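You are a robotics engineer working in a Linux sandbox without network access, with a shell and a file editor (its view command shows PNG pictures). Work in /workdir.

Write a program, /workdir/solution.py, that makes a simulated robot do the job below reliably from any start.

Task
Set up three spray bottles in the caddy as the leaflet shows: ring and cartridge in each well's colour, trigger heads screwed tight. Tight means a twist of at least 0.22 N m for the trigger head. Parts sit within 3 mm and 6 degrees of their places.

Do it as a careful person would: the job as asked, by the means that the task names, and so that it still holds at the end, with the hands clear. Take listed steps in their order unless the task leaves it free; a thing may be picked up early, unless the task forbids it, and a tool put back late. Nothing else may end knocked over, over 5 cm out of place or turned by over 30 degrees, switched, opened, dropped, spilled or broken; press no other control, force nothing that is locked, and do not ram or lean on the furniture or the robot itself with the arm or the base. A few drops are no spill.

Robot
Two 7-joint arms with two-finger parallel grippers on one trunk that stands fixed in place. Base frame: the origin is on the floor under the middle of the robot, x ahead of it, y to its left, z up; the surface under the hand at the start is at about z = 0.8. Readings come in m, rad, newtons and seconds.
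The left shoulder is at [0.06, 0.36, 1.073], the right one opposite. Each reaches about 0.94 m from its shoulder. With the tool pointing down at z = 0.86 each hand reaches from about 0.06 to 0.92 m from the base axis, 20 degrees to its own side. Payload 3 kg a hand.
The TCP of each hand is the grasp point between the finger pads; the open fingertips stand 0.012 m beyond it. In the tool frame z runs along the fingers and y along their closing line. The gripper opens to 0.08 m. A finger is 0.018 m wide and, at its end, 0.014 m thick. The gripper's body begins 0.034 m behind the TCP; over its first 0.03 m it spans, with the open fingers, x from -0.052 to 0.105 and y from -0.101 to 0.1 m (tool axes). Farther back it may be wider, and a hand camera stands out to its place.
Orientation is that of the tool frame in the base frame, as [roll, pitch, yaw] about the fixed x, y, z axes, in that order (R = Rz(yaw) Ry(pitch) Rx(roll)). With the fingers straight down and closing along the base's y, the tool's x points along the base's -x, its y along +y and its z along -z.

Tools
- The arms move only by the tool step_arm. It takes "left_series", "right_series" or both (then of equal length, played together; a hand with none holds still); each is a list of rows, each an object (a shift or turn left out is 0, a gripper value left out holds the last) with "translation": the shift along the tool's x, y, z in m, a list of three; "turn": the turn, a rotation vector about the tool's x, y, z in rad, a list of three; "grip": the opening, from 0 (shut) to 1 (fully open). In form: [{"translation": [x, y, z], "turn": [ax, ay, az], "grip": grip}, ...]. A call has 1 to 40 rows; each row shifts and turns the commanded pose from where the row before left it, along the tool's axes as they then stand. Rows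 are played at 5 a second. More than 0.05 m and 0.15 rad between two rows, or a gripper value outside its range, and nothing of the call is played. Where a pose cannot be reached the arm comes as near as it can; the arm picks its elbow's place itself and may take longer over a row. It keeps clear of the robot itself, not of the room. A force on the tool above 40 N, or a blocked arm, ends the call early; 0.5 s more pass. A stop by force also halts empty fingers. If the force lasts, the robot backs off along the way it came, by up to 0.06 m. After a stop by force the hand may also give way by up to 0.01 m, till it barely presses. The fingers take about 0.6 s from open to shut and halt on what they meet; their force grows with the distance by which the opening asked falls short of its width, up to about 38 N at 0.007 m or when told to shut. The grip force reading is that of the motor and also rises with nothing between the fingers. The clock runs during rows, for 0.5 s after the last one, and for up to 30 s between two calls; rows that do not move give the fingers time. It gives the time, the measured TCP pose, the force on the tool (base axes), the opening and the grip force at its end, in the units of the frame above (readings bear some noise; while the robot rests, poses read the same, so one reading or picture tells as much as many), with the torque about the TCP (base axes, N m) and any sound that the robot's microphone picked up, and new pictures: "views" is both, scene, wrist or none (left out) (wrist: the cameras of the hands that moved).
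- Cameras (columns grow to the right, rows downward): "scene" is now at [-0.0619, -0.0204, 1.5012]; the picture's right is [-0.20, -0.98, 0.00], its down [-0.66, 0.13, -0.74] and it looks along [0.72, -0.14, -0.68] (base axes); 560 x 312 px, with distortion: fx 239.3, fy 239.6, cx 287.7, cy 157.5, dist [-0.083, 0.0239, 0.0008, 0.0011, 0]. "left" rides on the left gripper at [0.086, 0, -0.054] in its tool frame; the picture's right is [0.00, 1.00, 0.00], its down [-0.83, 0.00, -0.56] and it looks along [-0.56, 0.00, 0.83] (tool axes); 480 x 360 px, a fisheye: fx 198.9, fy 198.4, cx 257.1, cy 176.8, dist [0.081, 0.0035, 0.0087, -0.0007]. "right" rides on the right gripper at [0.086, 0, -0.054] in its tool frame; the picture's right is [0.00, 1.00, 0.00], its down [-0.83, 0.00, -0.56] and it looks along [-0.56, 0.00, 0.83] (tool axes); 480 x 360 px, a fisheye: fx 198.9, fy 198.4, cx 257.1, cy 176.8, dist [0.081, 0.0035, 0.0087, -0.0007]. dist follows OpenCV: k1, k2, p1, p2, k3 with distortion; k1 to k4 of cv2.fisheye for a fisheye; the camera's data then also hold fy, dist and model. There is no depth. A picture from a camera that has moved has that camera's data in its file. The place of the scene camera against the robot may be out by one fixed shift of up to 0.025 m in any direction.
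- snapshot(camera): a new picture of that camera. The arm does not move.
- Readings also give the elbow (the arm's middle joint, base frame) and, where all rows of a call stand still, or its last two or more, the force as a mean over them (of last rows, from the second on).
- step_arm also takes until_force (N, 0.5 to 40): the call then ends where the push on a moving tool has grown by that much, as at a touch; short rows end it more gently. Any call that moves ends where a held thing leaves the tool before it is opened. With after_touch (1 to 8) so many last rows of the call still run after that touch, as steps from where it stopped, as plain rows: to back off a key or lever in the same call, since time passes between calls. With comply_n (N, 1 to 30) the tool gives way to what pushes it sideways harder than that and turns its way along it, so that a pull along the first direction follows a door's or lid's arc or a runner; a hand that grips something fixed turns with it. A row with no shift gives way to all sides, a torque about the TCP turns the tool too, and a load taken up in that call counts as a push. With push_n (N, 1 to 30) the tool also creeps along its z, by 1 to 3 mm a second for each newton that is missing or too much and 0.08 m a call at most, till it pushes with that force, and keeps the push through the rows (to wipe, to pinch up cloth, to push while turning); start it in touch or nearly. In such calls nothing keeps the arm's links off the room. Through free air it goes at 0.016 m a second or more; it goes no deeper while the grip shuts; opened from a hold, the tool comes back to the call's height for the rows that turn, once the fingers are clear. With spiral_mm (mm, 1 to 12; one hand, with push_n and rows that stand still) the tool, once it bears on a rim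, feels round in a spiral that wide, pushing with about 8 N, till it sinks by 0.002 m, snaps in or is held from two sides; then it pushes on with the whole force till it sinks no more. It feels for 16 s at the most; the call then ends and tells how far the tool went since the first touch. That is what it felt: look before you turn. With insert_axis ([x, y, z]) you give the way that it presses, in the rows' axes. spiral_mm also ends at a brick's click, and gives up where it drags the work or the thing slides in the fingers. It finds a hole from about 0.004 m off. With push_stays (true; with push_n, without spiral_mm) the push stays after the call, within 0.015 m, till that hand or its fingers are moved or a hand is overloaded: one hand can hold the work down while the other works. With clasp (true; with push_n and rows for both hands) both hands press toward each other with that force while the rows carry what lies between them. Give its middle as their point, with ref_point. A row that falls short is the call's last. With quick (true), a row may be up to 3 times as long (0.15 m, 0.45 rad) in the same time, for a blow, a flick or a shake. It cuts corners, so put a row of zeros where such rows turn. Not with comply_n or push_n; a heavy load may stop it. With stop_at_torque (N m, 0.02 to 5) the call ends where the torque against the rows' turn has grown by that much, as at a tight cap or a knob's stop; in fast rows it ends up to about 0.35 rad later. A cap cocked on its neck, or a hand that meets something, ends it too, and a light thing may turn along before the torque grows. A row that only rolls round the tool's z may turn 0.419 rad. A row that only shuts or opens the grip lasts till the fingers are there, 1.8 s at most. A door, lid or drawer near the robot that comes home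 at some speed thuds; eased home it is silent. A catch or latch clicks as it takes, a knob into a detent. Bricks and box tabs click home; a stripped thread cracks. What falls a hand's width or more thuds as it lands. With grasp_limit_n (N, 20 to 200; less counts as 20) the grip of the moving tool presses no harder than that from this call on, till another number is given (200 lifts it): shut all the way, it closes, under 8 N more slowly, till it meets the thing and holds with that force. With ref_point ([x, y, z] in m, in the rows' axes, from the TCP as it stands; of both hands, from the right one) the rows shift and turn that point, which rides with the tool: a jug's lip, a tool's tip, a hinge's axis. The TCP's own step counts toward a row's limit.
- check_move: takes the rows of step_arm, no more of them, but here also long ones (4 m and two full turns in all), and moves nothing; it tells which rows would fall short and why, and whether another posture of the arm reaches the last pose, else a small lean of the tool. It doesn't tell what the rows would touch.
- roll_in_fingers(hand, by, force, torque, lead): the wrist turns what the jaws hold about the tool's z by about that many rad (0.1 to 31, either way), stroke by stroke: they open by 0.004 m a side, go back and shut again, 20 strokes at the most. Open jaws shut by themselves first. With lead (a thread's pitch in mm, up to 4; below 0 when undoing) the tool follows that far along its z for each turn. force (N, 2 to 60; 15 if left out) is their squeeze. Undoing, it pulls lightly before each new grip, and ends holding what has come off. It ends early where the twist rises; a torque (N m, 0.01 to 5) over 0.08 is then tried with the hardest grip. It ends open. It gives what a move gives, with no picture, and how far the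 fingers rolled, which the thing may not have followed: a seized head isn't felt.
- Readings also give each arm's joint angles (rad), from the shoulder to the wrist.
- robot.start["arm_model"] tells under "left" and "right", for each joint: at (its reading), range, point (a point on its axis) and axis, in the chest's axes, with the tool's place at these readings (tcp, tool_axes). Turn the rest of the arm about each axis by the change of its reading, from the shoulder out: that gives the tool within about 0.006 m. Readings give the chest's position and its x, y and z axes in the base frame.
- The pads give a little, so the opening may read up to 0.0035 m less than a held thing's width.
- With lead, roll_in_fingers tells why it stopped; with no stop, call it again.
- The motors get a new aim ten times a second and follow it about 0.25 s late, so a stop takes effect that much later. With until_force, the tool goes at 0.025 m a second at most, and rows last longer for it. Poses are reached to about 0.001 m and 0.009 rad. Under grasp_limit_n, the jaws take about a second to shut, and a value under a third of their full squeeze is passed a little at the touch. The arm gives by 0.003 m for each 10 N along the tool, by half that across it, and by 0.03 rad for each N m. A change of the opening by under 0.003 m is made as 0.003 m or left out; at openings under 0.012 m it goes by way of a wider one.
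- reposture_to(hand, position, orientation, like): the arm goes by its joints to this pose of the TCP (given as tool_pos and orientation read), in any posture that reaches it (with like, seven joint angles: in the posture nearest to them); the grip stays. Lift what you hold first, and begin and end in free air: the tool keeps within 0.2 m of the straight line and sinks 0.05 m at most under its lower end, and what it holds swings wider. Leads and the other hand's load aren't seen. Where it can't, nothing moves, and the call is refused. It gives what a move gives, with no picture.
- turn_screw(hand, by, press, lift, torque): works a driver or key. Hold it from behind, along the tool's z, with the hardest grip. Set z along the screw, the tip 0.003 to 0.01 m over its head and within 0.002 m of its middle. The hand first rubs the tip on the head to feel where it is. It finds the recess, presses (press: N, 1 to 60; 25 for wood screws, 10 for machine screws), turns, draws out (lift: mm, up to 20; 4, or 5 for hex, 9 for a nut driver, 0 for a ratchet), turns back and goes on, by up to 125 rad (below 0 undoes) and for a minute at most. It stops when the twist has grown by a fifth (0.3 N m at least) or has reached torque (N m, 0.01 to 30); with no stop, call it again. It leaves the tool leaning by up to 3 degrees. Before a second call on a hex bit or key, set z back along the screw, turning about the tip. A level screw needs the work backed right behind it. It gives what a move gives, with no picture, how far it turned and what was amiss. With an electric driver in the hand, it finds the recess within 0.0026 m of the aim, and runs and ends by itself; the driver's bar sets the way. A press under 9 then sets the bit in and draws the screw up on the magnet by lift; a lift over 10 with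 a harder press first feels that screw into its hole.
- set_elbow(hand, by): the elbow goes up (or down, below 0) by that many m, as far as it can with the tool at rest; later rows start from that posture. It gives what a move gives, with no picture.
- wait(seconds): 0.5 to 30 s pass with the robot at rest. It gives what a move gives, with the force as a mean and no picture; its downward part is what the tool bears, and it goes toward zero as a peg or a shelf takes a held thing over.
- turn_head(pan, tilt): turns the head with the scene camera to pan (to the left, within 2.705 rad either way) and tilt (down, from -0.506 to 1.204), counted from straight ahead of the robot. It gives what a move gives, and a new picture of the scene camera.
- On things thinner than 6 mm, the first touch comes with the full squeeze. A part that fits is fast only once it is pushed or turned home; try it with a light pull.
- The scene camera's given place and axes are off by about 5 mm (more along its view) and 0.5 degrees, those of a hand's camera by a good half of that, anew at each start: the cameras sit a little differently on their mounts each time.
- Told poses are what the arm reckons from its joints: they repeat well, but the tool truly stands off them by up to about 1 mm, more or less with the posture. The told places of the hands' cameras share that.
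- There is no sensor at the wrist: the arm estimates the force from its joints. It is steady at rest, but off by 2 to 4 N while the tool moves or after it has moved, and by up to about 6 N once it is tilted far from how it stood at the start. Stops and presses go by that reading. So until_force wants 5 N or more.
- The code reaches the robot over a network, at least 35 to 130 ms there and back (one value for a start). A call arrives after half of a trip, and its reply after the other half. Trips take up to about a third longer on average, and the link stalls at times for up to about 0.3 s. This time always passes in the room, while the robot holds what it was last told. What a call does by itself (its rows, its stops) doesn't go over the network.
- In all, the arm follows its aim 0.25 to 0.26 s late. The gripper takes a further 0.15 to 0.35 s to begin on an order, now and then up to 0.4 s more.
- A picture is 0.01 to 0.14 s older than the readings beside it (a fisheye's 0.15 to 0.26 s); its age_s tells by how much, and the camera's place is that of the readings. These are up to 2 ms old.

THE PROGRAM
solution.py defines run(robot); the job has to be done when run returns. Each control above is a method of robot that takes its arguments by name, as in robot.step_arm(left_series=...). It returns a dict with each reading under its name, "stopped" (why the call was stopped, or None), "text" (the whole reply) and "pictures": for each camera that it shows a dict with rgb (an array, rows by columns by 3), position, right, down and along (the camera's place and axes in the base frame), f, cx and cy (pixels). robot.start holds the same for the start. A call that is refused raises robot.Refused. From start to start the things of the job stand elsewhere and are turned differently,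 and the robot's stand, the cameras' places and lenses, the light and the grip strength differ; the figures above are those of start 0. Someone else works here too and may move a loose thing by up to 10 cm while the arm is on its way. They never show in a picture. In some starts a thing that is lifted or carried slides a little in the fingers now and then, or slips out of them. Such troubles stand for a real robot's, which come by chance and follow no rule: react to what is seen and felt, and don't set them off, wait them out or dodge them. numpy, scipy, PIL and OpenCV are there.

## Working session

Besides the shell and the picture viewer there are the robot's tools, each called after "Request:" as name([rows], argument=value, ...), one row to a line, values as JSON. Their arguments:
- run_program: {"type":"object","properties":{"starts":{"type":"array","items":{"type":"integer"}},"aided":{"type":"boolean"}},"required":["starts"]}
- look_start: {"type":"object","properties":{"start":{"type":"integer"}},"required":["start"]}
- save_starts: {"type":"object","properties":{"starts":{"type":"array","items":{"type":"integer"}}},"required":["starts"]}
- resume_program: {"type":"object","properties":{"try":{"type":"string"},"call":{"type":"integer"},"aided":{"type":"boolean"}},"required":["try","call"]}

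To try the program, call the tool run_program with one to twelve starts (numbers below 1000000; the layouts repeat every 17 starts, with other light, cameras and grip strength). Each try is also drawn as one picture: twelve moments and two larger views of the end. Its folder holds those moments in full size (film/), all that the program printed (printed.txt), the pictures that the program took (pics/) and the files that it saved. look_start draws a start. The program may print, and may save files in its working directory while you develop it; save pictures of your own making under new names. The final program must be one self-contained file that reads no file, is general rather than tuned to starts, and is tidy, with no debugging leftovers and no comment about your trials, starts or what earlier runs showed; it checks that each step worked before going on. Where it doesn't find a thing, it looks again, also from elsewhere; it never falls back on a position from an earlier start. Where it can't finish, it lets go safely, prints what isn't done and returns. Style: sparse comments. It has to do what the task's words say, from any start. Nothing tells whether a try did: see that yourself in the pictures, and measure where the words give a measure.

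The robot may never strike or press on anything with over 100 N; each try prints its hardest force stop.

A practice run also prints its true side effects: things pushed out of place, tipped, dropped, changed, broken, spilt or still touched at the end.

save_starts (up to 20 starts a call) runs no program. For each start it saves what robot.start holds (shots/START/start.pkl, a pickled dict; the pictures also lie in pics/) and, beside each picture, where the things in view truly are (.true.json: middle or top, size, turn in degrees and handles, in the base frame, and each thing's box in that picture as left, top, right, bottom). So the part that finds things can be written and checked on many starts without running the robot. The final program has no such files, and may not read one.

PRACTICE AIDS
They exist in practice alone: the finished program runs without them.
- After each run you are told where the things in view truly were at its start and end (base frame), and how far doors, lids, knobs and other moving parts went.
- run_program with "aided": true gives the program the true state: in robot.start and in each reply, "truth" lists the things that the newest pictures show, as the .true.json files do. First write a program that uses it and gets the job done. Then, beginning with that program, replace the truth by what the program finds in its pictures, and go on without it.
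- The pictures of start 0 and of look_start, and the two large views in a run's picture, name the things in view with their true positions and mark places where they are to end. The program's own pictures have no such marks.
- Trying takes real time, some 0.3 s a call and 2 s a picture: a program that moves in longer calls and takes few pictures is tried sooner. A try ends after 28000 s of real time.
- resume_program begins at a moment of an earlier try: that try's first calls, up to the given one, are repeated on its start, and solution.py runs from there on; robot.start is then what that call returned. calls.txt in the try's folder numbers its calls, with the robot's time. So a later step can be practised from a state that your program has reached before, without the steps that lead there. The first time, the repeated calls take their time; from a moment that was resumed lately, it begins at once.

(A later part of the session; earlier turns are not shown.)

Request:
run_program(starts=[34,38,45,12,15,22,23,25,33,27], aided=true)

```text
start 34: the program ran to its end; ended at 1195 s after 542 calls; force stops 0; side effects: none; picture: runs/032_start34/film.png
truly, at the start (base frame, m): square bottle middle [0.708, 0.218, 0.87], turned 151.0 degrees; red code ring middle [0.638, -0.525, 0.816], turned -102.0 degrees; red refill cartridge middle [0.762, -0.319, 0.836], turned 104.0 degrees; square bottle middle [0.782, 0.032, 0.87], turned -8.0 degrees; blue code ring middle [0.846, -0.381, 0.818], turned -4.0 degrees; blue refill cartridge middle [0.782, -0.368, 0.836], turned 179.0 degrees; square bottle middle [0.828, 0.172, 0.87], turned -155.0 degrees; green code ring middle [0.748, -0.507, 0.818], turned 48.0 degrees; green refill cartridge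 middle [0.564, -0.09, 0.836], turned 172.0 degrees; trigger head middle [0.872, 0.093, 0.836], turned -99.0 degrees; trigger head middle [0.583, -0.27, 0.836], turned 68.0 degrees; trigger head middle [0.819, -0.186, 0.836], turned 145.0 degrees; bottle caddy middle [0.685, -0.13, 0.833], turned -90.0 degrees; bottle caddy board middle [0.72, -0.13, 0.863], turned -90.0 degrees; bottle caddy leaflet middle [0.709, 0.513, 0.933], turned -77.0 degrees
truly, at the end (base frame, m): square bottle middle [0.687, -0.129, 0.874], turned -5.0 degrees; red code ring middle [0.688, -0.029, 0.908], turned 62.0 degrees; square bottle middle [0.686, -0.229, 0.874], turned -95.0 degrees; blue code ring middle [0.687, -0.129, 0.908], turned 53.0 degrees; square bottle middle [0.687, -0.029, 0.874], turned 175.0 degrees; green code ring middle [0.686, -0.229, 0.908], turned 99.0 degrees; trigger head middle [0.674, -0.028, 0.904], turned -95.0 degrees; trigger head middle [0.673, -0.23, 0.904], turned -89.0 degrees; trigger head middle [0.673, -0.13, 0.904], turned -88.0 degrees
truly, parts that move: blue trigger turns from 0 (shut) to 30 (open) degrees: -0 at the start, -0 to -0 on the way, -0 at the end; right double base unit door turns from 0 (shut) to 108 (open) degrees: 0 at the start, 0 to 0 on the way, 0 at the end; blue nozzle turns from 0 (shut) to 90 (open) degrees: 0 at the start, 0 to 0 on the way, 0 at the end; top drawer slides from 0 (shut) to 475 (open) mm: 0 at the start, 0 to 0 on the way, 0 at the end; left double base unit door turns from 0 (shut) to 108 (open) degrees: 0 at the start, 0 to 0 on the way, 0 at the end; kitchen cleaner trigger turns from 0 (shut) to 20 (open) degrees: -0 at the start, -0 to -0 on the way, -0 at the end
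Trying again: the right arm did not get there (stopped (right hand): the held thing left the tool; the commanded pose is now the measured one).
Trying again: the right hand was stopped or lost its part on the way up.
All three bottles are set up.

start 38: the program ran to its end; ended at 1138 s after 504 calls; force stops 0; side effects: none; picture: runs/032_start38/film.png
truly, at the start (base frame, m): square bottle middle [0.875, 0.009, 0.87], turned -5.0 degrees; red code ring middle [0.565, -0.369, 0.818], turned -40.0 degrees; red refill cartridge middle [0.593, -0.512, 0.836], turned -11.0 degrees; square bottle middle [0.599, 0.005, 0.87], turned 77.0 degrees; blue code ring middle [0.776, -0.346, 0.818], turned -21.0 degrees; blue refill cartridge middle [0.676, -0.551, 0.836], turned 12.0 degrees; square bottle middle [0.715, 0.051, 0.87], turned -99.0 degrees; green code ring middle [0.74, -0.551, 0.818], turned -119.0 degrees; green refill cartridge middle [0.844, -0.443, 0.836], turned -3.0 degrees; trigger head middle [0.716, 0.191, 0.834], turned 80.0 degrees; trigger head middle [0.606, -0.194, 0.836], turned 100.0 degrees; trigger head middle [0.877, -0.175, 0.835], turned -179.0 degrees; bottle caddy middle [0.685, -0.18, 0.833], turned -90.0 degrees; bottle caddy board middle [0.72, -0.18, 0.863], turned -90.0 degrees; bottle caddy leaflet middle [0.731, 0.484, 0.933], turned -88.0 degrees
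truly, at the end (base frame, m): square bottle middle [0.685, -0.08, 0.874], turned -95.0 degrees; red code ring middle [0.685, -0.08, 0.908], turned -19.0 degrees; red refill cartridge middle [0.684, -0.08, 0.911], turned -44.0 degrees; square bottle middle [0.684, -0.28, 0.874], turned 85.0 degrees; blue code ring middle [0.684, -0.181, 0.908], turned -114.0 degrees; square bottle middle [0.684, -0.18, 0.874], turned -95.0 degrees; green code ring middle [0.684, -0.28, 0.908], turned -79.0 degrees; trigger head middle [0.671, -0.28, 0.904], turned -89.0 degrees; trigger head middle [0.672, -0.079, 0.904], turned -93.0 degrees; trigger head middle [0.671, -0.181, 0.904], turned -88.0 degrees
truly, parts that move: blue trigger turns from 0 (shut) to 30 (open) degrees: -0 at the start, -0 to -0 on the way, -0 at the end; left double base unit door turns from 0 (shut) to 108 (open) degrees: 0 at the start, 0 to 0 on the way, 0 at the end; right double base unit door turns from 0 (shut) to 108 (open) degrees: 0 at the start, 0 to 0 on the way, 0 at the end; kitchen cleaner trigger turns from 0 (shut) to 20 (open) degrees: -0 at the start, -0 to -0 on the way, -0 at the end; top drawer slides from 0 (shut) to 475 (open) mm: 0 at the start, 0 to 0 on the way, 0 at the end
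Trying again: the right hand was stopped or lost its part on the way up.
All three bottles are set up.

start 45: the program ran to its end; ended at 1132 s after 505 calls; force stops 0; side effects: none; picture: runs/032_start45/film.png
truly, at the start (base frame, m): square bottle middle [0.583, -0.19, 0.87], turned -51.0 degrees; red code ring middle [0.889, -0.372, 0.815], turned 143.0 degrees; red refill cartridge middle [0.571, -0.278, 0.836], turned 79.0 degrees; square bottle middle [0.706, 0.136, 0.87], turned -118.0 degrees; blue code ring middle [0.782, -0.597, 0.818], turned -103.0 degrees; blue refill cartridge middle [0.874, -0.555, 0.836], turned 25.0 degrees; square bottle middle [0.71, 0.015, 0.87], turned 143.0 degrees; green code ring middle [0.611, -0.618, 0.818], turned -179.0 degrees; green refill cartridge middle [0.906, -0.287, 0.812], turned -88.0 degrees; trigger head middle [0.814, 0.068, 0.836], turned -115.0 degrees; trigger head middle [0.771, -0.236, 0.836], turned 67.0 degrees; trigger head middle [0.57, -0.368, 0.836], turned 54.0 degrees; bottle caddy middle [0.685, -0.23, 0.833], turned -90.0 degrees; bottle caddy board middle [0.72, -0.23, 0.863], turned -90.0 degrees; bottle caddy leaflet middle [0.67, 0.428, 0.933], turned -82.0 degrees; sponge middle [0.99, -0.31, 0.816]
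truly, at the end (base frame, m): square bottle middle [0.684, -0.33, 0.874], turned -5.0 degrees; red code ring middle [0.684, -0.13, 0.908], turned 112.0 degrees; red refill cartridge middle [0.684, -0.13, 0.911], turned 35.0 degrees; square bottle middle [0.684, -0.13, 0.874], turned 85.0 degrees; blue code ring middle [0.684, -0.23, 0.908], turned -46.0 degrees; blue refill cartridge middle [0.685, -0.23, 0.911], turned 91.0 degrees; square bottle middle [0.684, -0.23, 0.874], turned 175.0 degrees; green code ring middle [0.684, -0.33, 0.908], turned -109.0 degrees; green refill cartridge middle [0.684, -0.33, 0.911], turned 31.0 degrees; trigger head middle [0.671, -0.33, 0.904], turned -88.0 degrees; trigger head middle [0.671, -0.23, 0.904], turned -89.0 degrees; trigger head middle [0.671, -0.13, 0.904], turned -89.0 degrees
truly, parts that move: blue nozzle turns from 0 (shut) to 90 (open) degrees: 0 at the start, 0 to 0 on the way, 0 at the end; blue trigger turns from 0 (shut) to 30 (open) degrees: -0 at the start, -0 to -0 on the way, -0 at the end; kitchen cleaner trigger turns from 0 (shut) to 20 (open) degrees: -0 at the start, -0 to -0 on the way, -0 at the end; left double base unit door turns from 0 (shut) to 108 (open) degrees: 0 at the start, 0 to 0 on the way, 0 at the end; top drawer slides from 0 (shut) to 475 (open) mm: 0 at the start, 0 to 0 on the way, 0 at the end; right double base unit door turns from 0 (shut) to 108 (open) degrees: 0 at the start, 0 to 0 on the way, 0 at the end
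All three bottles are set up.

start 12: the program ran to its end; ended at 1274 s after 569 calls; force stops 0; side effects: none; picture: runs/032_start12/film.png
truly, at the start (base frame, m): square bottle middle [0.647, 0.131, 0.87], turned -14.0 degrees; red code ring middle [0.662, -0.615, 0.818], turned 102.0 degrees; red refill cartridge middle [0.741, -0.283, 0.836], turned 134.0 degrees; square bottle middle [0.533, 0.143, 0.87], turned -49.0 degrees; blue code ring middle [0.573, -0.511, 0.818], turned 6.0 degrees; blue refill cartridge middle [0.749, -0.455, 0.836], turned -71.0 degrees; square bottle middle [0.736, 0.07, 0.87], turned -112.0 degrees; green code ring middle [0.501, -0.573, 0.818], turned -10.0 degrees; green refill cartridge middle [0.759, -0.593, 0.836], turned 74.0 degrees; trigger head middle [0.771, -0.181, 0.844], turned -42.0 degrees; trigger head middle [0.469, -0.129, 0.832], turned 60.0 degrees; trigger head middle [0.48, -0.371, 0.836], turned 72.0 degrees; bottle caddy middle [0.585, -0.23, 0.833], turned -90.0 degrees; bottle caddy board middle [0.62, -0.23, 0.863], turned -90.0 degrees; bottle caddy leaflet middle [0.643, 0.425, 0.933], turned -90.0 degrees; blue nozzle middle [0.978, 0.023, 1.068], turned to 0.0 degrees (shut 0.0, open 90.0)
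truly, at the end (base frame, m): square bottle middle [0.586, -0.229, 0.874], turned -5.0 degrees; red code ring middle [0.586, -0.129, 0.908], turned 174.0 degrees; red refill cartridge middle [0.586, -0.129, 0.911], turned -99.0 degrees; square bottle middle [0.586, -0.129, 0.874], turned -96.0 degrees; blue code ring middle [0.586, -0.23, 0.908], turned 47.0 degrees; blue refill cartridge middle [0.586, -0.23, 0.911], turned 165.0 degrees; square bottle middle [0.585, -0.329, 0.874], turned -95.0 degrees; green code ring middle [0.585, -0.329, 0.908], turned 21.0 degrees; green refill cartridge middle [0.585, -0.329, 0.911], turned 55.0 degrees; trigger head middle [0.573, -0.129, 0.904], turned -90.0 degrees; trigger head middle [0.573, -0.229, 0.904], turned -90.0 degrees; trigger head middle [0.572, -0.33, 0.904], turned -88.0 degrees
truly, parts that move: blue nozzle turns from 0 (shut) to 90 (open) degrees: 0 at the start, 0 to 0 on the way, 0 at the end; blue trigger turns from 0 (shut) to 30 (open) degrees: -0 at the start, -0 to -0 on the way, -0 at the end; top drawer slides from 0 (shut) to 475 (open) mm: 0 at the start, 0 to 0 on the way, 0 at the end; right double base unit door turns from 0 (shut) to 108 (open) degrees: 0 at the start, 0 to 0 on the way, 0 at the end; left double base unit door turns from 0 (shut) to 108 (open) degrees: 0 at the start, 0 to 0 on the way, 0 at the end; kitchen cleaner trigger turns from 0 (shut) to 20 (open) degrees: -0 at the start, -0 to -0 on the way, -0 at the end
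Trying again: the fingers missed the green ring.
Trying again: the right arm did not get there (stopped (right hand): the held thing left the tool; the commanded pose is now the measured one).
Trying again: the green ring slipped out of the fingers.
Trying again: the right arm did not get there (stopped (right hand): the held thing left the tool; the commanded pose is now the measured one).
All three bottles are set up.

start 15: the program ran to its end; ended at 1125 s after 502 calls; force stops 0; side effects: none; picture: runs/032_start15/film.png
truly, at the start (base frame, m): square bottle middle [0.53, -0.153, 0.87], turned -37.0 degrees; red code ring middle [0.736, -0.572, 0.818], turned -179.0 degrees; red refill cartridge middle [0.559, -0.299, 0.836], turned 137.0 degrees; square bottle middle [0.706, 0.098, 0.87], turned 44.0 degrees; blue code ring middle [0.81, -0.533, 0.818], turned 117.0 degrees; blue refill cartridge middle [0.717, -0.324, 0.836], turned 172.0 degrees; square bottle middle [0.545, 0.091, 0.87], turned -142.0 degrees; green code ring middle [0.698, -0.479, 0.818], turned -90.0 degrees; green refill cartridge middle [0.657, -0.536, 0.836], turned -113.0 degrees; trigger head middle [0.736, -0.385, 0.836], turned -110.0 degrees; trigger head middle [0.817, -0.253, 0.833], turned 34.0 degrees; trigger head middle [0.819, -0.353, 0.836], turned -97.0 degrees; bottle caddy middle [0.635, -0.23, 0.833], turned -90.0 degrees; bottle caddy board middle [0.67, -0.23, 0.863], turned -90.0 degrees; blue nozzle middle [1.028, 0.023, 1.068], turned to 0.0 degrees (shut 0.0, open 90.0); blue trigger middle [1.028, 0.023, 1.032], turned to -0.0 degrees (shut 0.0, open 30.0)
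truly, at the end (base frame, m): square bottle middle [0.638, -0.329, 0.874], turned -5.0 degrees; red code ring middle [0.638, -0.128, 0.908], turned -125.0 degrees; red refill cartridge middle [0.637, -0.129, 0.911], turned 107.0 degrees; square bottle middle [0.637, -0.129, 0.874], turned 85.0 degrees; blue code ring middle [0.637, -0.228, 0.908], turned -171.0 degrees; blue refill cartridge middle [0.638, -0.229, 0.911], turned 48.0 degrees; square bottle middle [0.638, -0.229, 0.874], turned 175.0 degrees; green code ring middle [0.638, -0.329, 0.908], turned -81.0 degrees; green refill cartridge middle [0.638, -0.329, 0.911], turned -147.0 degrees; trigger head middle [0.625, -0.229, 0.904], turned -88.0 degrees; trigger head middle [0.624, -0.129, 0.904], turned -90.0 degrees; trigger head middle [0.625, -0.328, 0.904], turned -91.0 degrees
truly, parts that move: blue nozzle turns from 0 (shut) to 90 (open) degrees: 0 at the start, 0 to 0 on the way, 0 at the end; blue trigger turns from 0 (shut) to 30 (open) degrees: -0 at the start, -0 to -0 on the way, -0 at the end; kitchen cleaner trigger turns from 0 (shut) to 20 (open) degrees: -0 at the start, -0 to -0 on the way, -0 at the end; left double base unit door turns from 0 (shut) to 108 (open) degrees: 0 at the start, 0 to 0 on the way, 0 at the end; top drawer slides from 0 (shut) to 475 (open) mm: 0 at the start, 0 to 0 on the way, 0 at the end
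Trying again: the hand met something on its way to the head.
Trying again: the head is no longer where it was.
All three bottles are set up.

start 22: the program ran to its end; ended at 1124 s after 510 calls; force stops 0; side effects: none; picture: runs/032_start22/film.png
truly, at the start (base frame, m): square bottle middle [0.681, 0.097, 0.87], turned 34.0 degrees; red code ring middle [0.773, -0.289, 0.818], turned -5.0 degrees; red refill cartridge middle [0.682, -0.619, 0.836], turned -98.0 degrees; square bottle middle [0.765, 0.043, 0.87], turned -95.0 degrees; blue code ring middle [0.504, -0.496, 0.816], turned -62.0 degrees; blue refill cartridge middle [0.66, -0.566, 0.836], turned 176.0 degrees; square bottle middle [0.541, 0.096, 0.87], turned 149.0 degrees; green code ring middle [0.52, -0.62, 0.815], turned 118.0 degrees; green refill cartridge middle [0.55, -0.243, 0.836], turned -68.0 degrees; trigger head middle [0.746, -0.202, 0.836], turned -141.0 degrees; trigger head middle [0.562, -0.125, 0.836], turned -136.0 degrees; trigger head middle [0.535, -0.384, 0.836], turned 66.0 degrees; bottle caddy middle [0.635, -0.23, 0.833], turned -90.0 degrees; bottle caddy board middle [0.67, -0.23, 0.863], turned -90.0 degrees; bottle caddy leaflet middle [0.675, 0.423, 0.933], turned -94.0 degrees; sponge middle [0.94, -0.31, 0.816]
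truly, at the end (base frame, m): square bottle middle [0.635, -0.23, 0.874], turned 174.0 degrees; red code ring middle [0.636, -0.13, 0.908], turned -9.0 degrees; red refill cartridge middle [0.636, -0.131, 0.911], turned -118.0 degrees; square bottle middle [0.634, -0.33, 0.874], turned 84.0 degrees; blue code ring middle [0.635, -0.23, 0.908], turned -79.0 degrees; blue refill cartridge middle [0.635, -0.23, 0.911], turned 102.0 degrees; square bottle middle [0.636, -0.13, 0.874], turned -6.0 degrees; green code ring middle [0.634, -0.331, 0.908], turned -58.0 degrees; green refill cartridge middle [0.634, -0.33, 0.911], turned -78.0 degrees; trigger head middle [0.622, -0.23, 0.904], turned -93.0 degrees; trigger head middle [0.621, -0.331, 0.904], turned -89.0 degrees; trigger head middle [0.623, -0.131, 0.904], turned -89.0 degrees
truly, parts that move: blue trigger turns from 0 (shut) to 30 (open) degrees: -0 at the start, -0 to -0 on the way, -0 at the end; top drawer slides from 0 (shut) to 475 (open) mm: 0 at the start, 0 to 0 on the way, 0 at the end; right double base unit door turns from 0 (shut) to 108 (open) degrees: 0 at the start, 0 to 0 on the way, 0 at the end; left double base unit door turns from 0 (shut) to 108 (open) degrees: 0 at the start, 0 to 0 on the way, 0 at the end; kitchen cleaner trigger turns from 0 (shut) to 20 (open) degrees: -0 at the start, -0 to -0 on the way, -0 at the end; blue nozzle turns from 0 (shut) to 90 (open) degrees: 0 at the start, 0 to 0 on the way, 0 at the end
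Trying again: the red ring is not where it was put.
Trying again: the head has swung in the fingers.
All three bottles are set up.

start 23: the program ran to its end; ended at 1222 s after 510 calls; force stops 0; side effects: none; picture: runs/032_start23/film.png
truly, at the start (base frame, m): square bottle middle [0.677, -0.064, 0.87], turned 75.0 degrees; red code ring middle [0.587, -0.616, 0.818], turned -171.0 degrees; red refill cartridge middle [0.713, -0.457, 0.836], turned -1.0 degrees; square bottle middle [0.585, 0.098, 0.87], turned -22.0 degrees; blue code ring middle [0.644, -0.257, 0.818], turned -84.0 degrees; blue refill cartridge middle [0.715, -0.391, 0.836], turned -170.0 degrees; square bottle middle [0.677, 0.022, 0.87], turned -113.0 degrees; green code ring middle [0.481, -0.626, 0.816], turned -13.0 degrees; green refill cartridge middle [0.42, -0.598, 0.836], turned -11.0 degrees; trigger head middle [0.609, -0.153, 0.836], turned 66.0 degrees; trigger head middle [0.732, -0.314, 0.838], turned -52.0 degrees; trigger head middle [0.42, -0.294, 0.836], turned 29.0 degrees; bottle caddy middle [0.535, -0.23, 0.833], turned -90.0 degrees; bottle caddy leaflet middle [0.594, 0.411, 0.933], turned -88.0 degrees; bottle caddy board middle [0.57, -0.23, 0.863], turned -90.0 degrees; measuring jug middle [0.875, 0.15, 0.872], turned 110.0 degrees
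truly, at the end (base frame, m): square bottle middle [0.535, -0.229, 0.874], turned 84.0 degrees; red code ring middle [0.535, -0.13, 0.908], turned -110.0 degrees; red refill cartridge middle [0.536, -0.13, 0.911], turned -56.0 degrees; square bottle middle [0.536, -0.129, 0.874], turned -6.0 degrees; blue code ring middle [0.535, -0.23, 0.908], turned 103.0 degrees; blue refill cartridge middle [0.535, -0.23, 0.911], turned -37.0 degrees; square bottle middle [0.534, -0.329, 0.874], turned 174.0 degrees; green code ring middle [0.535, -0.329, 0.908], turned 147.0 degrees; green refill cartridge middle [0.534, -0.33, 0.911], turned -34.0 degrees; trigger head middle [0.523, -0.13, 0.904], turned -88.0 degrees; trigger head middle [0.522, -0.229, 0.904], turned -90.0 degrees; trigger head middle [0.521, -0.33, 0.904], turned -88.0 degrees
truly, parts that move: blue trigger turns from 0 (shut) to 30 (open) degrees: -0 at the start, -0 to -0 on the way, -0 at the end; blue nozzle turns from 0 (shut) to 90 (open) degrees: 0 at the start, 0 to 0 on the way, 0 at the end; right double base unit door turns from 0 (shut) to 108 (open) degrees: 0 at the start, 0 to 0 on the way, 0 at the end; kitchen cleaner trigger turns from 0 (shut) to 20 (open) degrees: -0 at the start, -0 to -0 on the way, -0 at the end; left double base unit door turns from 0 (shut) to 108 (open) degrees: 0 at the start, 0 to 0 on the way, 0 at the end
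Trying again: the right arm did not get there (stopped (right hand): the held thing left the tool; the commanded pose is now the measured one).
Trying again: the head is not where it was put.
Trying again: the head is not where it was put.
All three bottles are set up.

start 25: the program ran to its end; ended at 1069 s after 446 calls; force stops 0; side effects: none; picture: runs/032_start25/film.png
truly, at the start (base frame, m): square bottle middle [0.515, 0.236, 0.87], turned -36.0 degrees; red code ring middle [0.5, -0.18, 0.818], turned 108.0 degrees; red refill cartridge middle [0.774, -0.356, 0.836], turned 166.0 degrees; square bottle middle [0.721, 0.1, 0.87], turned -2.0 degrees; blue code ring middle [0.489, -0.291, 0.818], turned 21.0 degrees; blue refill cartridge middle [0.66, -0.548, 0.812], turned -178.0 degrees; square bottle middle [0.713, 0.202, 0.87], turned -86.0 degrees; green code ring middle [0.507, -0.489, 0.818], turned 53.0 degrees; green refill cartridge middle [0.618, -0.467, 0.836], turned 61.0 degrees; trigger head middle [0.478, 0.027, 0.836], turned 41.0 degrees; trigger head middle [0.694, 0.025, 0.836], turned -101.0 degrees; trigger head middle [0.513, -0.056, 0.836], turned -124.0 degrees; bottle caddy middle [0.585, -0.13, 0.833], turned -90.0 degrees; bottle caddy leaflet middle [0.59, 0.543, 0.933], turned -90.0 degrees; bottle caddy board middle [0.62, -0.13, 0.863], turned -90.0 degrees
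truly, at the end (base frame, m): square bottle middle [0.585, -0.23, 0.874], turned -5.0 degrees; red code ring middle [0.586, -0.029, 0.908], turned -104.0 degrees; red refill cartridge middle [0.586, -0.03, 0.911], turned 107.0 degrees; square bottle middle [0.586, -0.13, 0.874], turned -5.0 degrees; blue code ring middle [0.586, -0.129, 0.908], turned 58.0 degrees; blue refill cartridge middle [0.586, -0.13, 0.911], turned -48.0 degrees; square bottle middle [0.586, -0.03, 0.874], turned -95.0 degrees; green code ring middle [0.585, -0.23, 0.908], turned 109.0 degrees; green refill cartridge middle [0.585, -0.23, 0.911], turned 21.0 degrees; trigger head middle [0.572, -0.231, 0.904], turned -87.0 degrees; trigger head middle [0.573, -0.13, 0.904], turned -90.0 degrees; trigger head middle [0.573, -0.03, 0.904], turned -89.0 degrees
truly, parts that move: blue nozzle turns from 0 (shut) to 90 (open) degrees: 0 at the start, 0 to 0 on the way, 0 at the end; blue trigger turns from 0 (shut) to 30 (open) degrees: -0 at the start, -0 to -0 on the way, -0 at the end; top drawer slides from 0 (shut) to 475 (open) mm: 0 at the start, 0 to 0 on the way, 0 at the end; right double base unit door turns from 0 (shut) to 108 (open) degrees: 0 at the start, 0 to 0 on the way, 0 at the end; left double base unit door turns from 0 (shut) to 108 (open) degrees: 0 at the start, 0 to 0 on the way, 0 at the end; kitchen cleaner trigger turns from 0 (shut) to 20 (open) degrees: -0 at the start, -0 to -0 on the way, -0 at the end
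All three bottles are set up.

start 33: the program ran to its end; ended at 1032 s after 438 calls; force stops 0; side effects: none; picture: runs/032_start33/film.png
truly, at the start (base frame, m): square bottle middle [0.495, 0.008, 0.87], turned 96.0 degrees; red code ring middle [0.451, -0.38, 0.815], turned -73.0 degrees; red refill cartridge middle [0.66, -0.091, 0.836], turned -175.0 degrees; square bottle middle [0.714, 0.146, 0.87], turned 108.0 degrees; blue code ring middle [0.753, -0.506, 0.818], turned 120.0 degrees; blue refill cartridge middle [0.465, -0.273, 0.836], turned 122.0 degrees; square bottle middle [0.491, 0.176, 0.87], turned 7.0 degrees; green code ring middle [0.734, -0.413, 0.818], turned 163.0 degrees; green refill cartridge middle [0.482, -0.216, 0.836], turned -149.0 degrees; trigger head middle [0.683, -0.216, 0.836], turned -110.0 degrees; trigger head middle [0.591, 0.125, 0.836], turned -28.0 degrees; trigger head middle [0.62, -0.371, 0.836], turned 166.0 degrees; bottle caddy middle [0.585, -0.13, 0.833], turned -90.0 degrees; bottle caddy board middle [0.62, -0.13, 0.863], turned -90.0 degrees
truly, at the end (base frame, m): square bottle middle [0.585, -0.23, 0.874], turned 85.0 degrees; red code ring middle [0.586, -0.029, 0.908], turned 46.0 degrees; red refill cartridge middle [0.586, -0.029, 0.911], turned 90.0 degrees; square bottle middle [0.586, -0.03, 0.874], turned 84.0 degrees; blue code ring middle [0.585, -0.13, 0.908], turned 168.0 degrees; blue refill cartridge middle [0.585, -0.13, 0.911], turned 62.0 degrees; square bottle middle [0.585, -0.13, 0.874], turned -5.0 degrees; green code ring middle [0.584, -0.229, 0.908], turned 172.0 degrees; green refill cartridge middle [0.585, -0.23, 0.911], turned 167.0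 degrees; trigger head middle [0.573, -0.03, 0.904], turned -88.0 degrees; trigger head middle [0.571, -0.23, 0.904], turned -89.0 degrees; trigger head middle [0.572, -0.13, 0.904], turned -91.0 degrees
truly, parts that move: blue trigger turns from 0 (shut) to 30 (open) degrees: -0 at the start, -0 to -0 on the way, -0 at the end; left double base unit door turns from 0 (shut) to 108 (open) degrees: 0 at the start, 0 to 0 on the way, 0 at the end; top drawer slides from 0 (shut) to 475 (open) mm: 0 at the start, 0 to 0 on the way, 0 at the end; kitchen cleaner trigger turns from 0 (shut) to 20 (open) degrees: -0 at the start, -0 to -0 on the way, -0 at the end; right double base unit door turns from 0 (shut) to 108 (open) degrees: 0 at the start, 0 to 0 on the way, 0 at the end; blue nozzle turns from 0 (shut) to 90 (open) degrees: 0 at the start, 0 to 0 on the way, 0 at the end
All three bottles are set up.

start 27: the program ran to its end; ended at 1139 s after 492 calls; force stops 0; side effects: none; picture: runs/032_start27/film.png
truly, at the start (base frame, m): square bottle middle [0.521, 0.127, 0.87], turned -12.0 degrees; red code ring middle [0.639, -0.444, 0.818], turned -171.0 degrees; red refill cartridge middle [0.519, -0.535, 0.836], turned 51.0 degrees; square bottle middle [0.63, 0.197, 0.87], turned 165.0 degrees; blue code ring middle [0.814, -0.491, 0.818], turned -126.0 degrees; blue refill cartridge middle [0.738, -0.294, 0.836], turned -16.0 degrees; square bottle middle [0.767, -0.104, 0.87], turned -45.0 degrees; green code ring middle [0.684, -0.56, 0.818], turned 104.0 degrees; green refill cartridge middle [0.741, -0.602, 0.812], turned -5.0 degrees; trigger head middle [0.528, -0.066, 0.836], turned 59.0 degrees; trigger head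 middle [0.777, 0.058, 0.833], turned 0.0 degrees; trigger head middle [0.771, -0.396, 0.836], turned 170.0 degrees; bottle caddy leaflet middle [0.658, 0.472, 0.933], turned -96.0 degrees; bottle caddy middle [0.635, -0.18, 0.833], turned -90.0 degrees; bottle caddy board middle [0.67, -0.18, 0.863], turned -90.0 degrees; top drawer middle [0.74, 0.42, 0.686], slid to 0.0 (shut 0.0, open 0.475)
truly, at the end (base frame, m): square bottle middle [0.635, -0.079, 0.874], turned -5.0 degrees; red code ring middle [0.636, -0.079, 0.908], turned -113.0 degrees; red refill cartridge middle [0.635, -0.079, 0.911], turned 17.0 degrees; square bottle middle [0.635, -0.179, 0.874], turned -5.0 degrees; blue code ring middle [0.635, -0.179, 0.908], turned -50.0 degrees; blue refill cartridge middle [0.635, -0.179, 0.911], turned -146.0 degrees; square bottle middle [0.634, -0.279, 0.874], turned -5.0 degrees; green code ring middle [0.634, -0.28, 0.908], turned 158.0 degrees; trigger head middle [0.622, -0.079, 0.904], turned -90.0 degrees; trigger head middle [0.621, -0.279, 0.904], turned -89.0 degrees; trigger head middle [0.622, -0.179, 0.904], turned -90.0 degrees
truly, parts that move: top drawer slides from 0 (shut) to 475 (open) mm: 0 at the start, 0 to 0 on the way, 0 at the end; blue trigger turns from 0 (shut) to 30 (open) degrees: -0 at the start, -0 to -0 on the way, -0 at the end; right double base unit door turns from 0 (shut) to 108 (open) degrees: 0 at the start, 0 to 0 on the way, 0 at the end; kitchen cleaner trigger turns from 0 (shut) to 20 (open) degrees: -0 at the start, -0 to -0 on the way, -0 at the end; left double base unit door turns from 0 (shut) to 108 (open) degrees: 0 at the start, 0 to 0 on the way, 0 at the end; blue nozzle turns from 0 (shut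) to 90 (open) degrees: 0 at the start, 0 to 0 on the way, 0 at the end
Trying again: the green cartridge is no longer where it was.
Trying again: the green cartridge is not where it was put.
All three bottles are set up.
```

```bash
cd /workdir; for s in 34 38 12 15; do echo == $s; grep -B4 "TROUBLE" runs/032_start$s/log.txt | grep -v "FOUND\|^--" | sed 's/ c[0-9]*\]/]/; s/  */ /g; s/rough False //' | cut -c1-140; done
```

```text
== 34
[226 472s] track blue cartridge #37 s0.62 d[1. 0.3] 0.0 err[-0.1 0.3 -0.5] tilt 0/0 yaw 109.0
[226 472s] PLAN red cartridge [ 42 -189 25] -> well [-35 100 89] right cost 2 w28 o42 z48 tilt 0/0
[230 480s] track red cartridge #38 s0.71 d[ 0. -0.3] 0.0 err[-0.5 -0.5 0.3] tilt 0/0 yaw 104.0
[235 491s] stop: reposture_to stopped (right hand): the held thing left the tool; the commanded pose is now the measured heard: thud
[235 492s] TROUBLE the right arm did not get there (stopped (right hand): the held thing left the tool; the commanded pose is now the measur
[249 516s] PLAN red cartridge [ 34 -113 25] -> well [-35 100 89] right cost 7 w28 o42 z48 tilt 15/15
[253 525s] track red cartridge #43 s0.61 d[ 0.3 -0.2] 0.0 err[ 0. -0.6 0.3] tilt 0/0 yaw 67.0
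[256 530s] stop: step_arm stopped in row 12 (right hand): the held thing left the tool; the commanded pose is now th
[256 533s] slide off [ 0. 0.5 -15.4] [-0. 0. 0.] [-1. -1.4 -1.1]
[256 533s] TROUBLE the right hand was stopped or lost its part on the way up
== 38
[50 112s] track head #11 s0.67 d[ 0.3 -0.5] -0.1 err[-0.5 -0.3 1. ] tilt 100/100 yaw -179.0
[53 115s] track head #12 s0.70 d[ 0.4 -0.3] -0.2 err[-0.3 -0.3 1. ] tilt 100/100 yaw -179.0
[56 123s] stop: step_arm stopped in row 3 (right hand): F; the 
[56 128s] slide off [ 43.5 -31.8 -53.1] [0.1 0.1 0.5] [-1.2 0.3 1. ]
[56 128s] TROUBLE the right hand was stopped or lost its part on the way up
== 12
[140 281s] enter left -0.8 w43.2 err[ 0.3 -0. -0.4] tilt 0/0 yaw -179.0
[144 286s] track red ring #25 s0.70 d[ 1. -0.1] -0.0 err[ 0.4 -0.4 0.8] tilt 0/0 yaw 177.0
[144 286s] PLAN green ring [-119 -343 6] -> well [ -35 -101 91] right cost 3 w44 o58 z14 tilt 0/0
[149 292s] track green ring #26 s0.81 d[-0. -0.5] -0.0 err[-0.7 -0.6 0.2] tilt 0/0 yaw -10.0
[152 299s] TROUBLE the fingers missed the green ring
[166 320s] PLAN green ring [ -22 -322 6] -> well [ -35 -102 91] right cost 3 w44 o58 z14 tilt 0/0
[170 331s] track green ring #31 s0.80 d[0.2 0.1] -0.0 err[-0. 0.3 0.3] tilt 0/0 yaw -12.0
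[175 342s] stop: reposture_to stopped (right hand): the held thing left the tool; the commanded pose is now the measured heard: thud
[175 344s] TROUBLE the right arm did not get there (stopped (right hand): the held thing left the tool; the commanded pose is now the measur
[176 347s] slide off [-0.3 -4.1 -0.6] [ 0.1 0.2 -0.5] [-0.3 0.7 -0.7]
[181 354s] TROUBLE the green ring slipped out of the fingers
[214 422s] track green ring #40 s0.69 d[ 0.1 -0. ] 0.0 err[-0.3 -0.3 0.8] tilt 0/0 yaw 28.0
[214 422s] PLAN blue cartridge [ 128 -225 24] -> well [-36 0 89] right cost 2 w28 o42 z48 tilt 0/0
[218 430s] track blue cartridge #41 s0.71 d[ 0. -0.6] -0.0 err[-1.1 -0.9 0.3] tilt 0/0 yaw -71.0
[223 440s] stop: reposture_to stopped (right hand): the held thing left the tool; the commanded pose is now the measured heard: thud
[223 442s] TROUBLE the right arm did not get there (stopped (right hand): the held thing left the tool; the commanded pose is now the measur
== 15
[238 475s] PLAN head [ -80 -163 24] -> post [ 115 -120 4] right cost 4 w36 o45 z103 tilt 16/85
[243 485s] track head #42 s0.86 d[ 0. -0.7] 0.1 err[-0.3 -0.8 0. ] tilt 101/101 yaw -64.0
[244 485s] stop: step_arm stopped in row 11 (right hand): F; the
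[244 488s] slide off [ 4.1 -7. 28.4] [ 0.1 -0.2 -0.2] [-0.9 -1.4 2.5]
[244 488s] TROUBLE the hand met something on its way to the head
[322 680s] track head #54 s0.66 d[0.7 0.8] 2.3 err[ 0.1 -0.1 -1.6] tilt 0/0 yaw -88.0
[322 680s] track head #54 s0.66 d[ 0. -0.] -0.0 err[ 0.1 -0.1 -1.6] tilt 0/0 yaw -88.0
[322 680s] PLAN head [ -80 -164 24] -> post [ 115 -120 4] right cost 19 w36 o45 z103 tilt 16/85
[327 691s] track head #55 s0.23 d[-0.3 -2.1] 0.2 err[9.4 5.7 0.2] tilt 101/101 yaw -61.0
[327 691s] TROUBLE the head is no longer where it was
```

```bash
cd /workdir; for s in 22 23 27; do echo == $s; grep -B5 "TROUBLE" runs/032_start$s/log.txt | grep -v "FOUND\|^--" | sed 's/ c[0-9]*\]/]/; s/  */ /g; s/rough False //' | cut -c1-140; done; grep -h "FOUND" runs/032_start*/log.txt | grep -v "missing \[\]" | sed 's/FOUND.*missing/missing/' | cut -c1-100;  grep -c "refused" runs/032_start*/log.txt | tr '\n' ' '
```

```text
== 22
[66 150s] track red ring #14 s0.69 d[0.2 0.3] 0.0 err[0.7 0.5 0.3] tilt 0/0 yaw -5.0
[75 166s] stop: step_arm stopped in row 13 (right hand): F; the
[75 169s] slide off [-0. 0.1 1.8] [-0. -0.1 -0.2] [0.4 0.5 0.1]
[75 169s] enter left -0.2 w9.8 err[ 1.5 -1.5 -0.7] tilt 0/0 yaw -35.0
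[79 178s] track red ring #16 s0.14 d[ 2.1 -0.3] 6.3 err[-5.5 5.4 0.2] tilt 0/0 yaw -42.0
[79 178s] TROUBLE the red ring is not where it was put
[425 932s] enter left 0.9 w2.9 err[ 0.6 -0.1 4.7] tilt 101/100 yaw 7.0
[429 938s] track head #68 s0.78 d[-1.2 -1.6] 1.5 err[ 0.2 -0.3 0. ] tilt 101/101 yaw -42.0
[429 938s] PLAN head [ -19 -255 24] -> post [ 115 -120 4] right cost 4 w36 o45 z103 tilt 16/85
[434 948s] track head #69 s0.81 d[-0.1 0.3] 0.1 err[0.2 0. 0. ] tilt 101/101 yaw -42.0
[444 968s] grip #70 w34.6 s0.57 tube 0.85 [ 0.5 0. -10.5] [ 0. -12. 0.] err[ 0.8 1.2 -0.4] tilt 12/12 yaw -101.0
[444 968s] TROUBLE the head has swung in the fingers
== 23
[237 533s] enter left 1.5 w35.0 err[ 0.6 -0.2 2.8] tilt 101/98 yaw -28.0
[241 539s] track head #41 s0.86 d[0. 0.1] 0.6 err[ 0.7 -0.7 0. ] tilt 101/101 yaw -43.0
[241 539s] PLAN head [ 22 -214 24] -> post [ 115 -120 4] right cost 4 w36 o45 z103 tilt 16/85
[245 550s] track head #42 s0.84 d[-0.4 0.6] -0.1 err[ 0.3 -0.1 -0. ] tilt 101/101 yaw -43.0
[249 559s] stop: reposture_to stopped (right hand): the held thing left the tool; the commanded pose is now the measured
[249 560s] TROUBLE the right arm did not get there (stopped (right hand): the held thing left the tool; the commanded pose is now the measur
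[408 994s] track head #66 s0.68 d[-0.1 0.3] 0.1 err[-0.4 0.1 1. ] tilt 102/101 yaw 66.0
[418 1015s] stop: step_arm stopped in row 10 (right hand): the held thing left the tool; the commanded pose is now th
[418 1018s] slide off [-0.5 0.6 40.4] [0.1 0.1 0.3] [ 0. -0.2 4. ]
[418 1018s] enter left 38.4 w19.5 err[ 1. -0.1 -0.9] tilt 101/103 yaw -159.0
[422 1024s] track head #68 s0.19 d[-2. 1.6] 0.2 err[-10. -14.1 -0. ] tilt 101/101 yaw -149.0
[422 1024s] TROUBLE the head is not where it was put
[451 1080s] grip #74 w35.0 s0.55 tube 0.89 [-4.3 -0.3 2.4] [0. 0.2 0.2] err[25.2 1.2 -3.3] tilt 0/0 yaw -106.0
[451 1080s] track post #74 s0.59 d[-0.2 0.2] 0.0 
[456 1093s] grip #75 w34.8 s0.57 [ 0.8 -0. 3.3] [ 0. 1.8 -0. ] err[25.2 0.4 -3.2] tilt 2/2 yaw -107.0
[457 1101s] enter left 0.3 w34.8 err[25.2 1.2 -3.3] tilt 0/0 yaw -106.0
[461 1107s] track head #76 s0.37 d[0.5 0.1] -3.1 err[26.1 -0.4 -0.5] tilt 0/0 yaw -108.0
[461 1107s] TROUBLE the head is not where it was put
== 27
[203 428s] track blue ring #34 s0.68 d[-0.1 -0.8] 0.0 err[-0.1 -0.3 1.2] tilt 0/0 yaw -48.0
[206 435s] enter left -0.5 w26.2 err[0.1 0.6 0.1] tilt 0/0 yaw -142.0
[210 441s] track blue cartridge #35 s0.69 d[0.1 0.5] -0.0 err[0.7 0.5 0.1] tilt 0/0 yaw -141.0
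[210 441s] PLAN green cartridge [ 72 -423 -1] -> well [-34 -99 88] right cost 8 w28 o42 z49 tilt 13/75
[213 447s] track green cartridge #36 s0.42 d[-1.2 3.9] 0.9 err[-0.1 2.6 -0.3] tilt 88/86 yaw -5.0
[213 447s] TROUBLE the green cartridge is no longer where it was
[233 487s] track green cartridge #41 s0.62 d[-0.4 -0.6] 0.3 err[ 0.1 -0.4 0.6] tilt 84/86 yaw -5.0
[242 509s] track caddy #42 s0.86 d[0.4 1.1] -0.2 err[ 0.7 1.2 -0.8] tilt 0/0 yaw -90.0
[242 509s] track green ring #42 s0.60 d[-0.1 -1.1] -0.0 err[0.4 0.5 1.1] tilt 0/0 yaw 163.0
[245 516s] enter left -0.0 w26.0 err[0.1 0.1 1. ] tilt 0/2 yaw 116.0
[249 523s] track green cartridge #43 s0.18 d[ 0.7 -1.2] -0.0 err[ 0.9 -1.2 -0. ] tilt 0/0 yaw 117.0
[249 523s] TROUBLE the green cartridge is not where it was put
runs/032_start12/log.txt:0 runs/032_start15/log.txt:0 runs/032_start22/log.txt:2 runs/032_start23/log.txt:0 runs/032_start25/log.txt:0 runs/032_start27/log.txt:0 runs/032_start33/log.txt:0 runs/032_start34/log.txt:1 runs/032_start38/log.txt:0 runs/032_start45/log.txt:2 
```

```bash
cd /workdir && ls && cat build.sh && diff -r src src_032 && wc -l src/*.py hook.py
```

```text
__pycache__
ba.log
ba.pkl
ba.py
ba2.pkl
both.sh
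build.sh
dev.py
dims.py
e1.py
ed.py
ex
fing.pkl
hook.py
lay
m1.log
m14.txt
m2.log
m4.txt
mk.py
mk2.py
mock.py
pics
pl.py
probe13.pkl
probe6.pkl
probe8.pkl
route1.pkl
route7.pkl
rp.py
runs
sh.py
shots
solution.py
src
src_022
src_023
src_028
src_029
src_032
start0
t1.py
t10.py
t11.py
t12.py
t13.py
t14.py
t15.py
t16.py
t17.py
t18.py
t19.py
t2.py
t20.py
t21.py
t22.py
t23.py
t24.pkl
t24.py
t25.py
t26.py
t27.py
t28.py
t29.py
t3.py
t30.py
t31.py
t32.py
t33.py
t34.py
t35.py
t36.py
t37.py
t38.py
t4.py
t5.py
t6.py
t7.py
t8.py
t9.py
tl.py
tr.py
v
vw.py
cd /workdir; cat src/*.py > solution.py; [ "$1" = final ] || cat hook.py >> solution.py; python -m py_compile solution.py
   280 src/a_geom.py
   191 src/b_vision.py
   228 src/c_search.py
   174 src/d_arm.py
   375 src/e_plan.py
    94 src/f_rig.py
   104 src/g_scene.py
   225 src/h_eyes.py
   434 src/i_job.py
   119 hook.py
  2224 total
```

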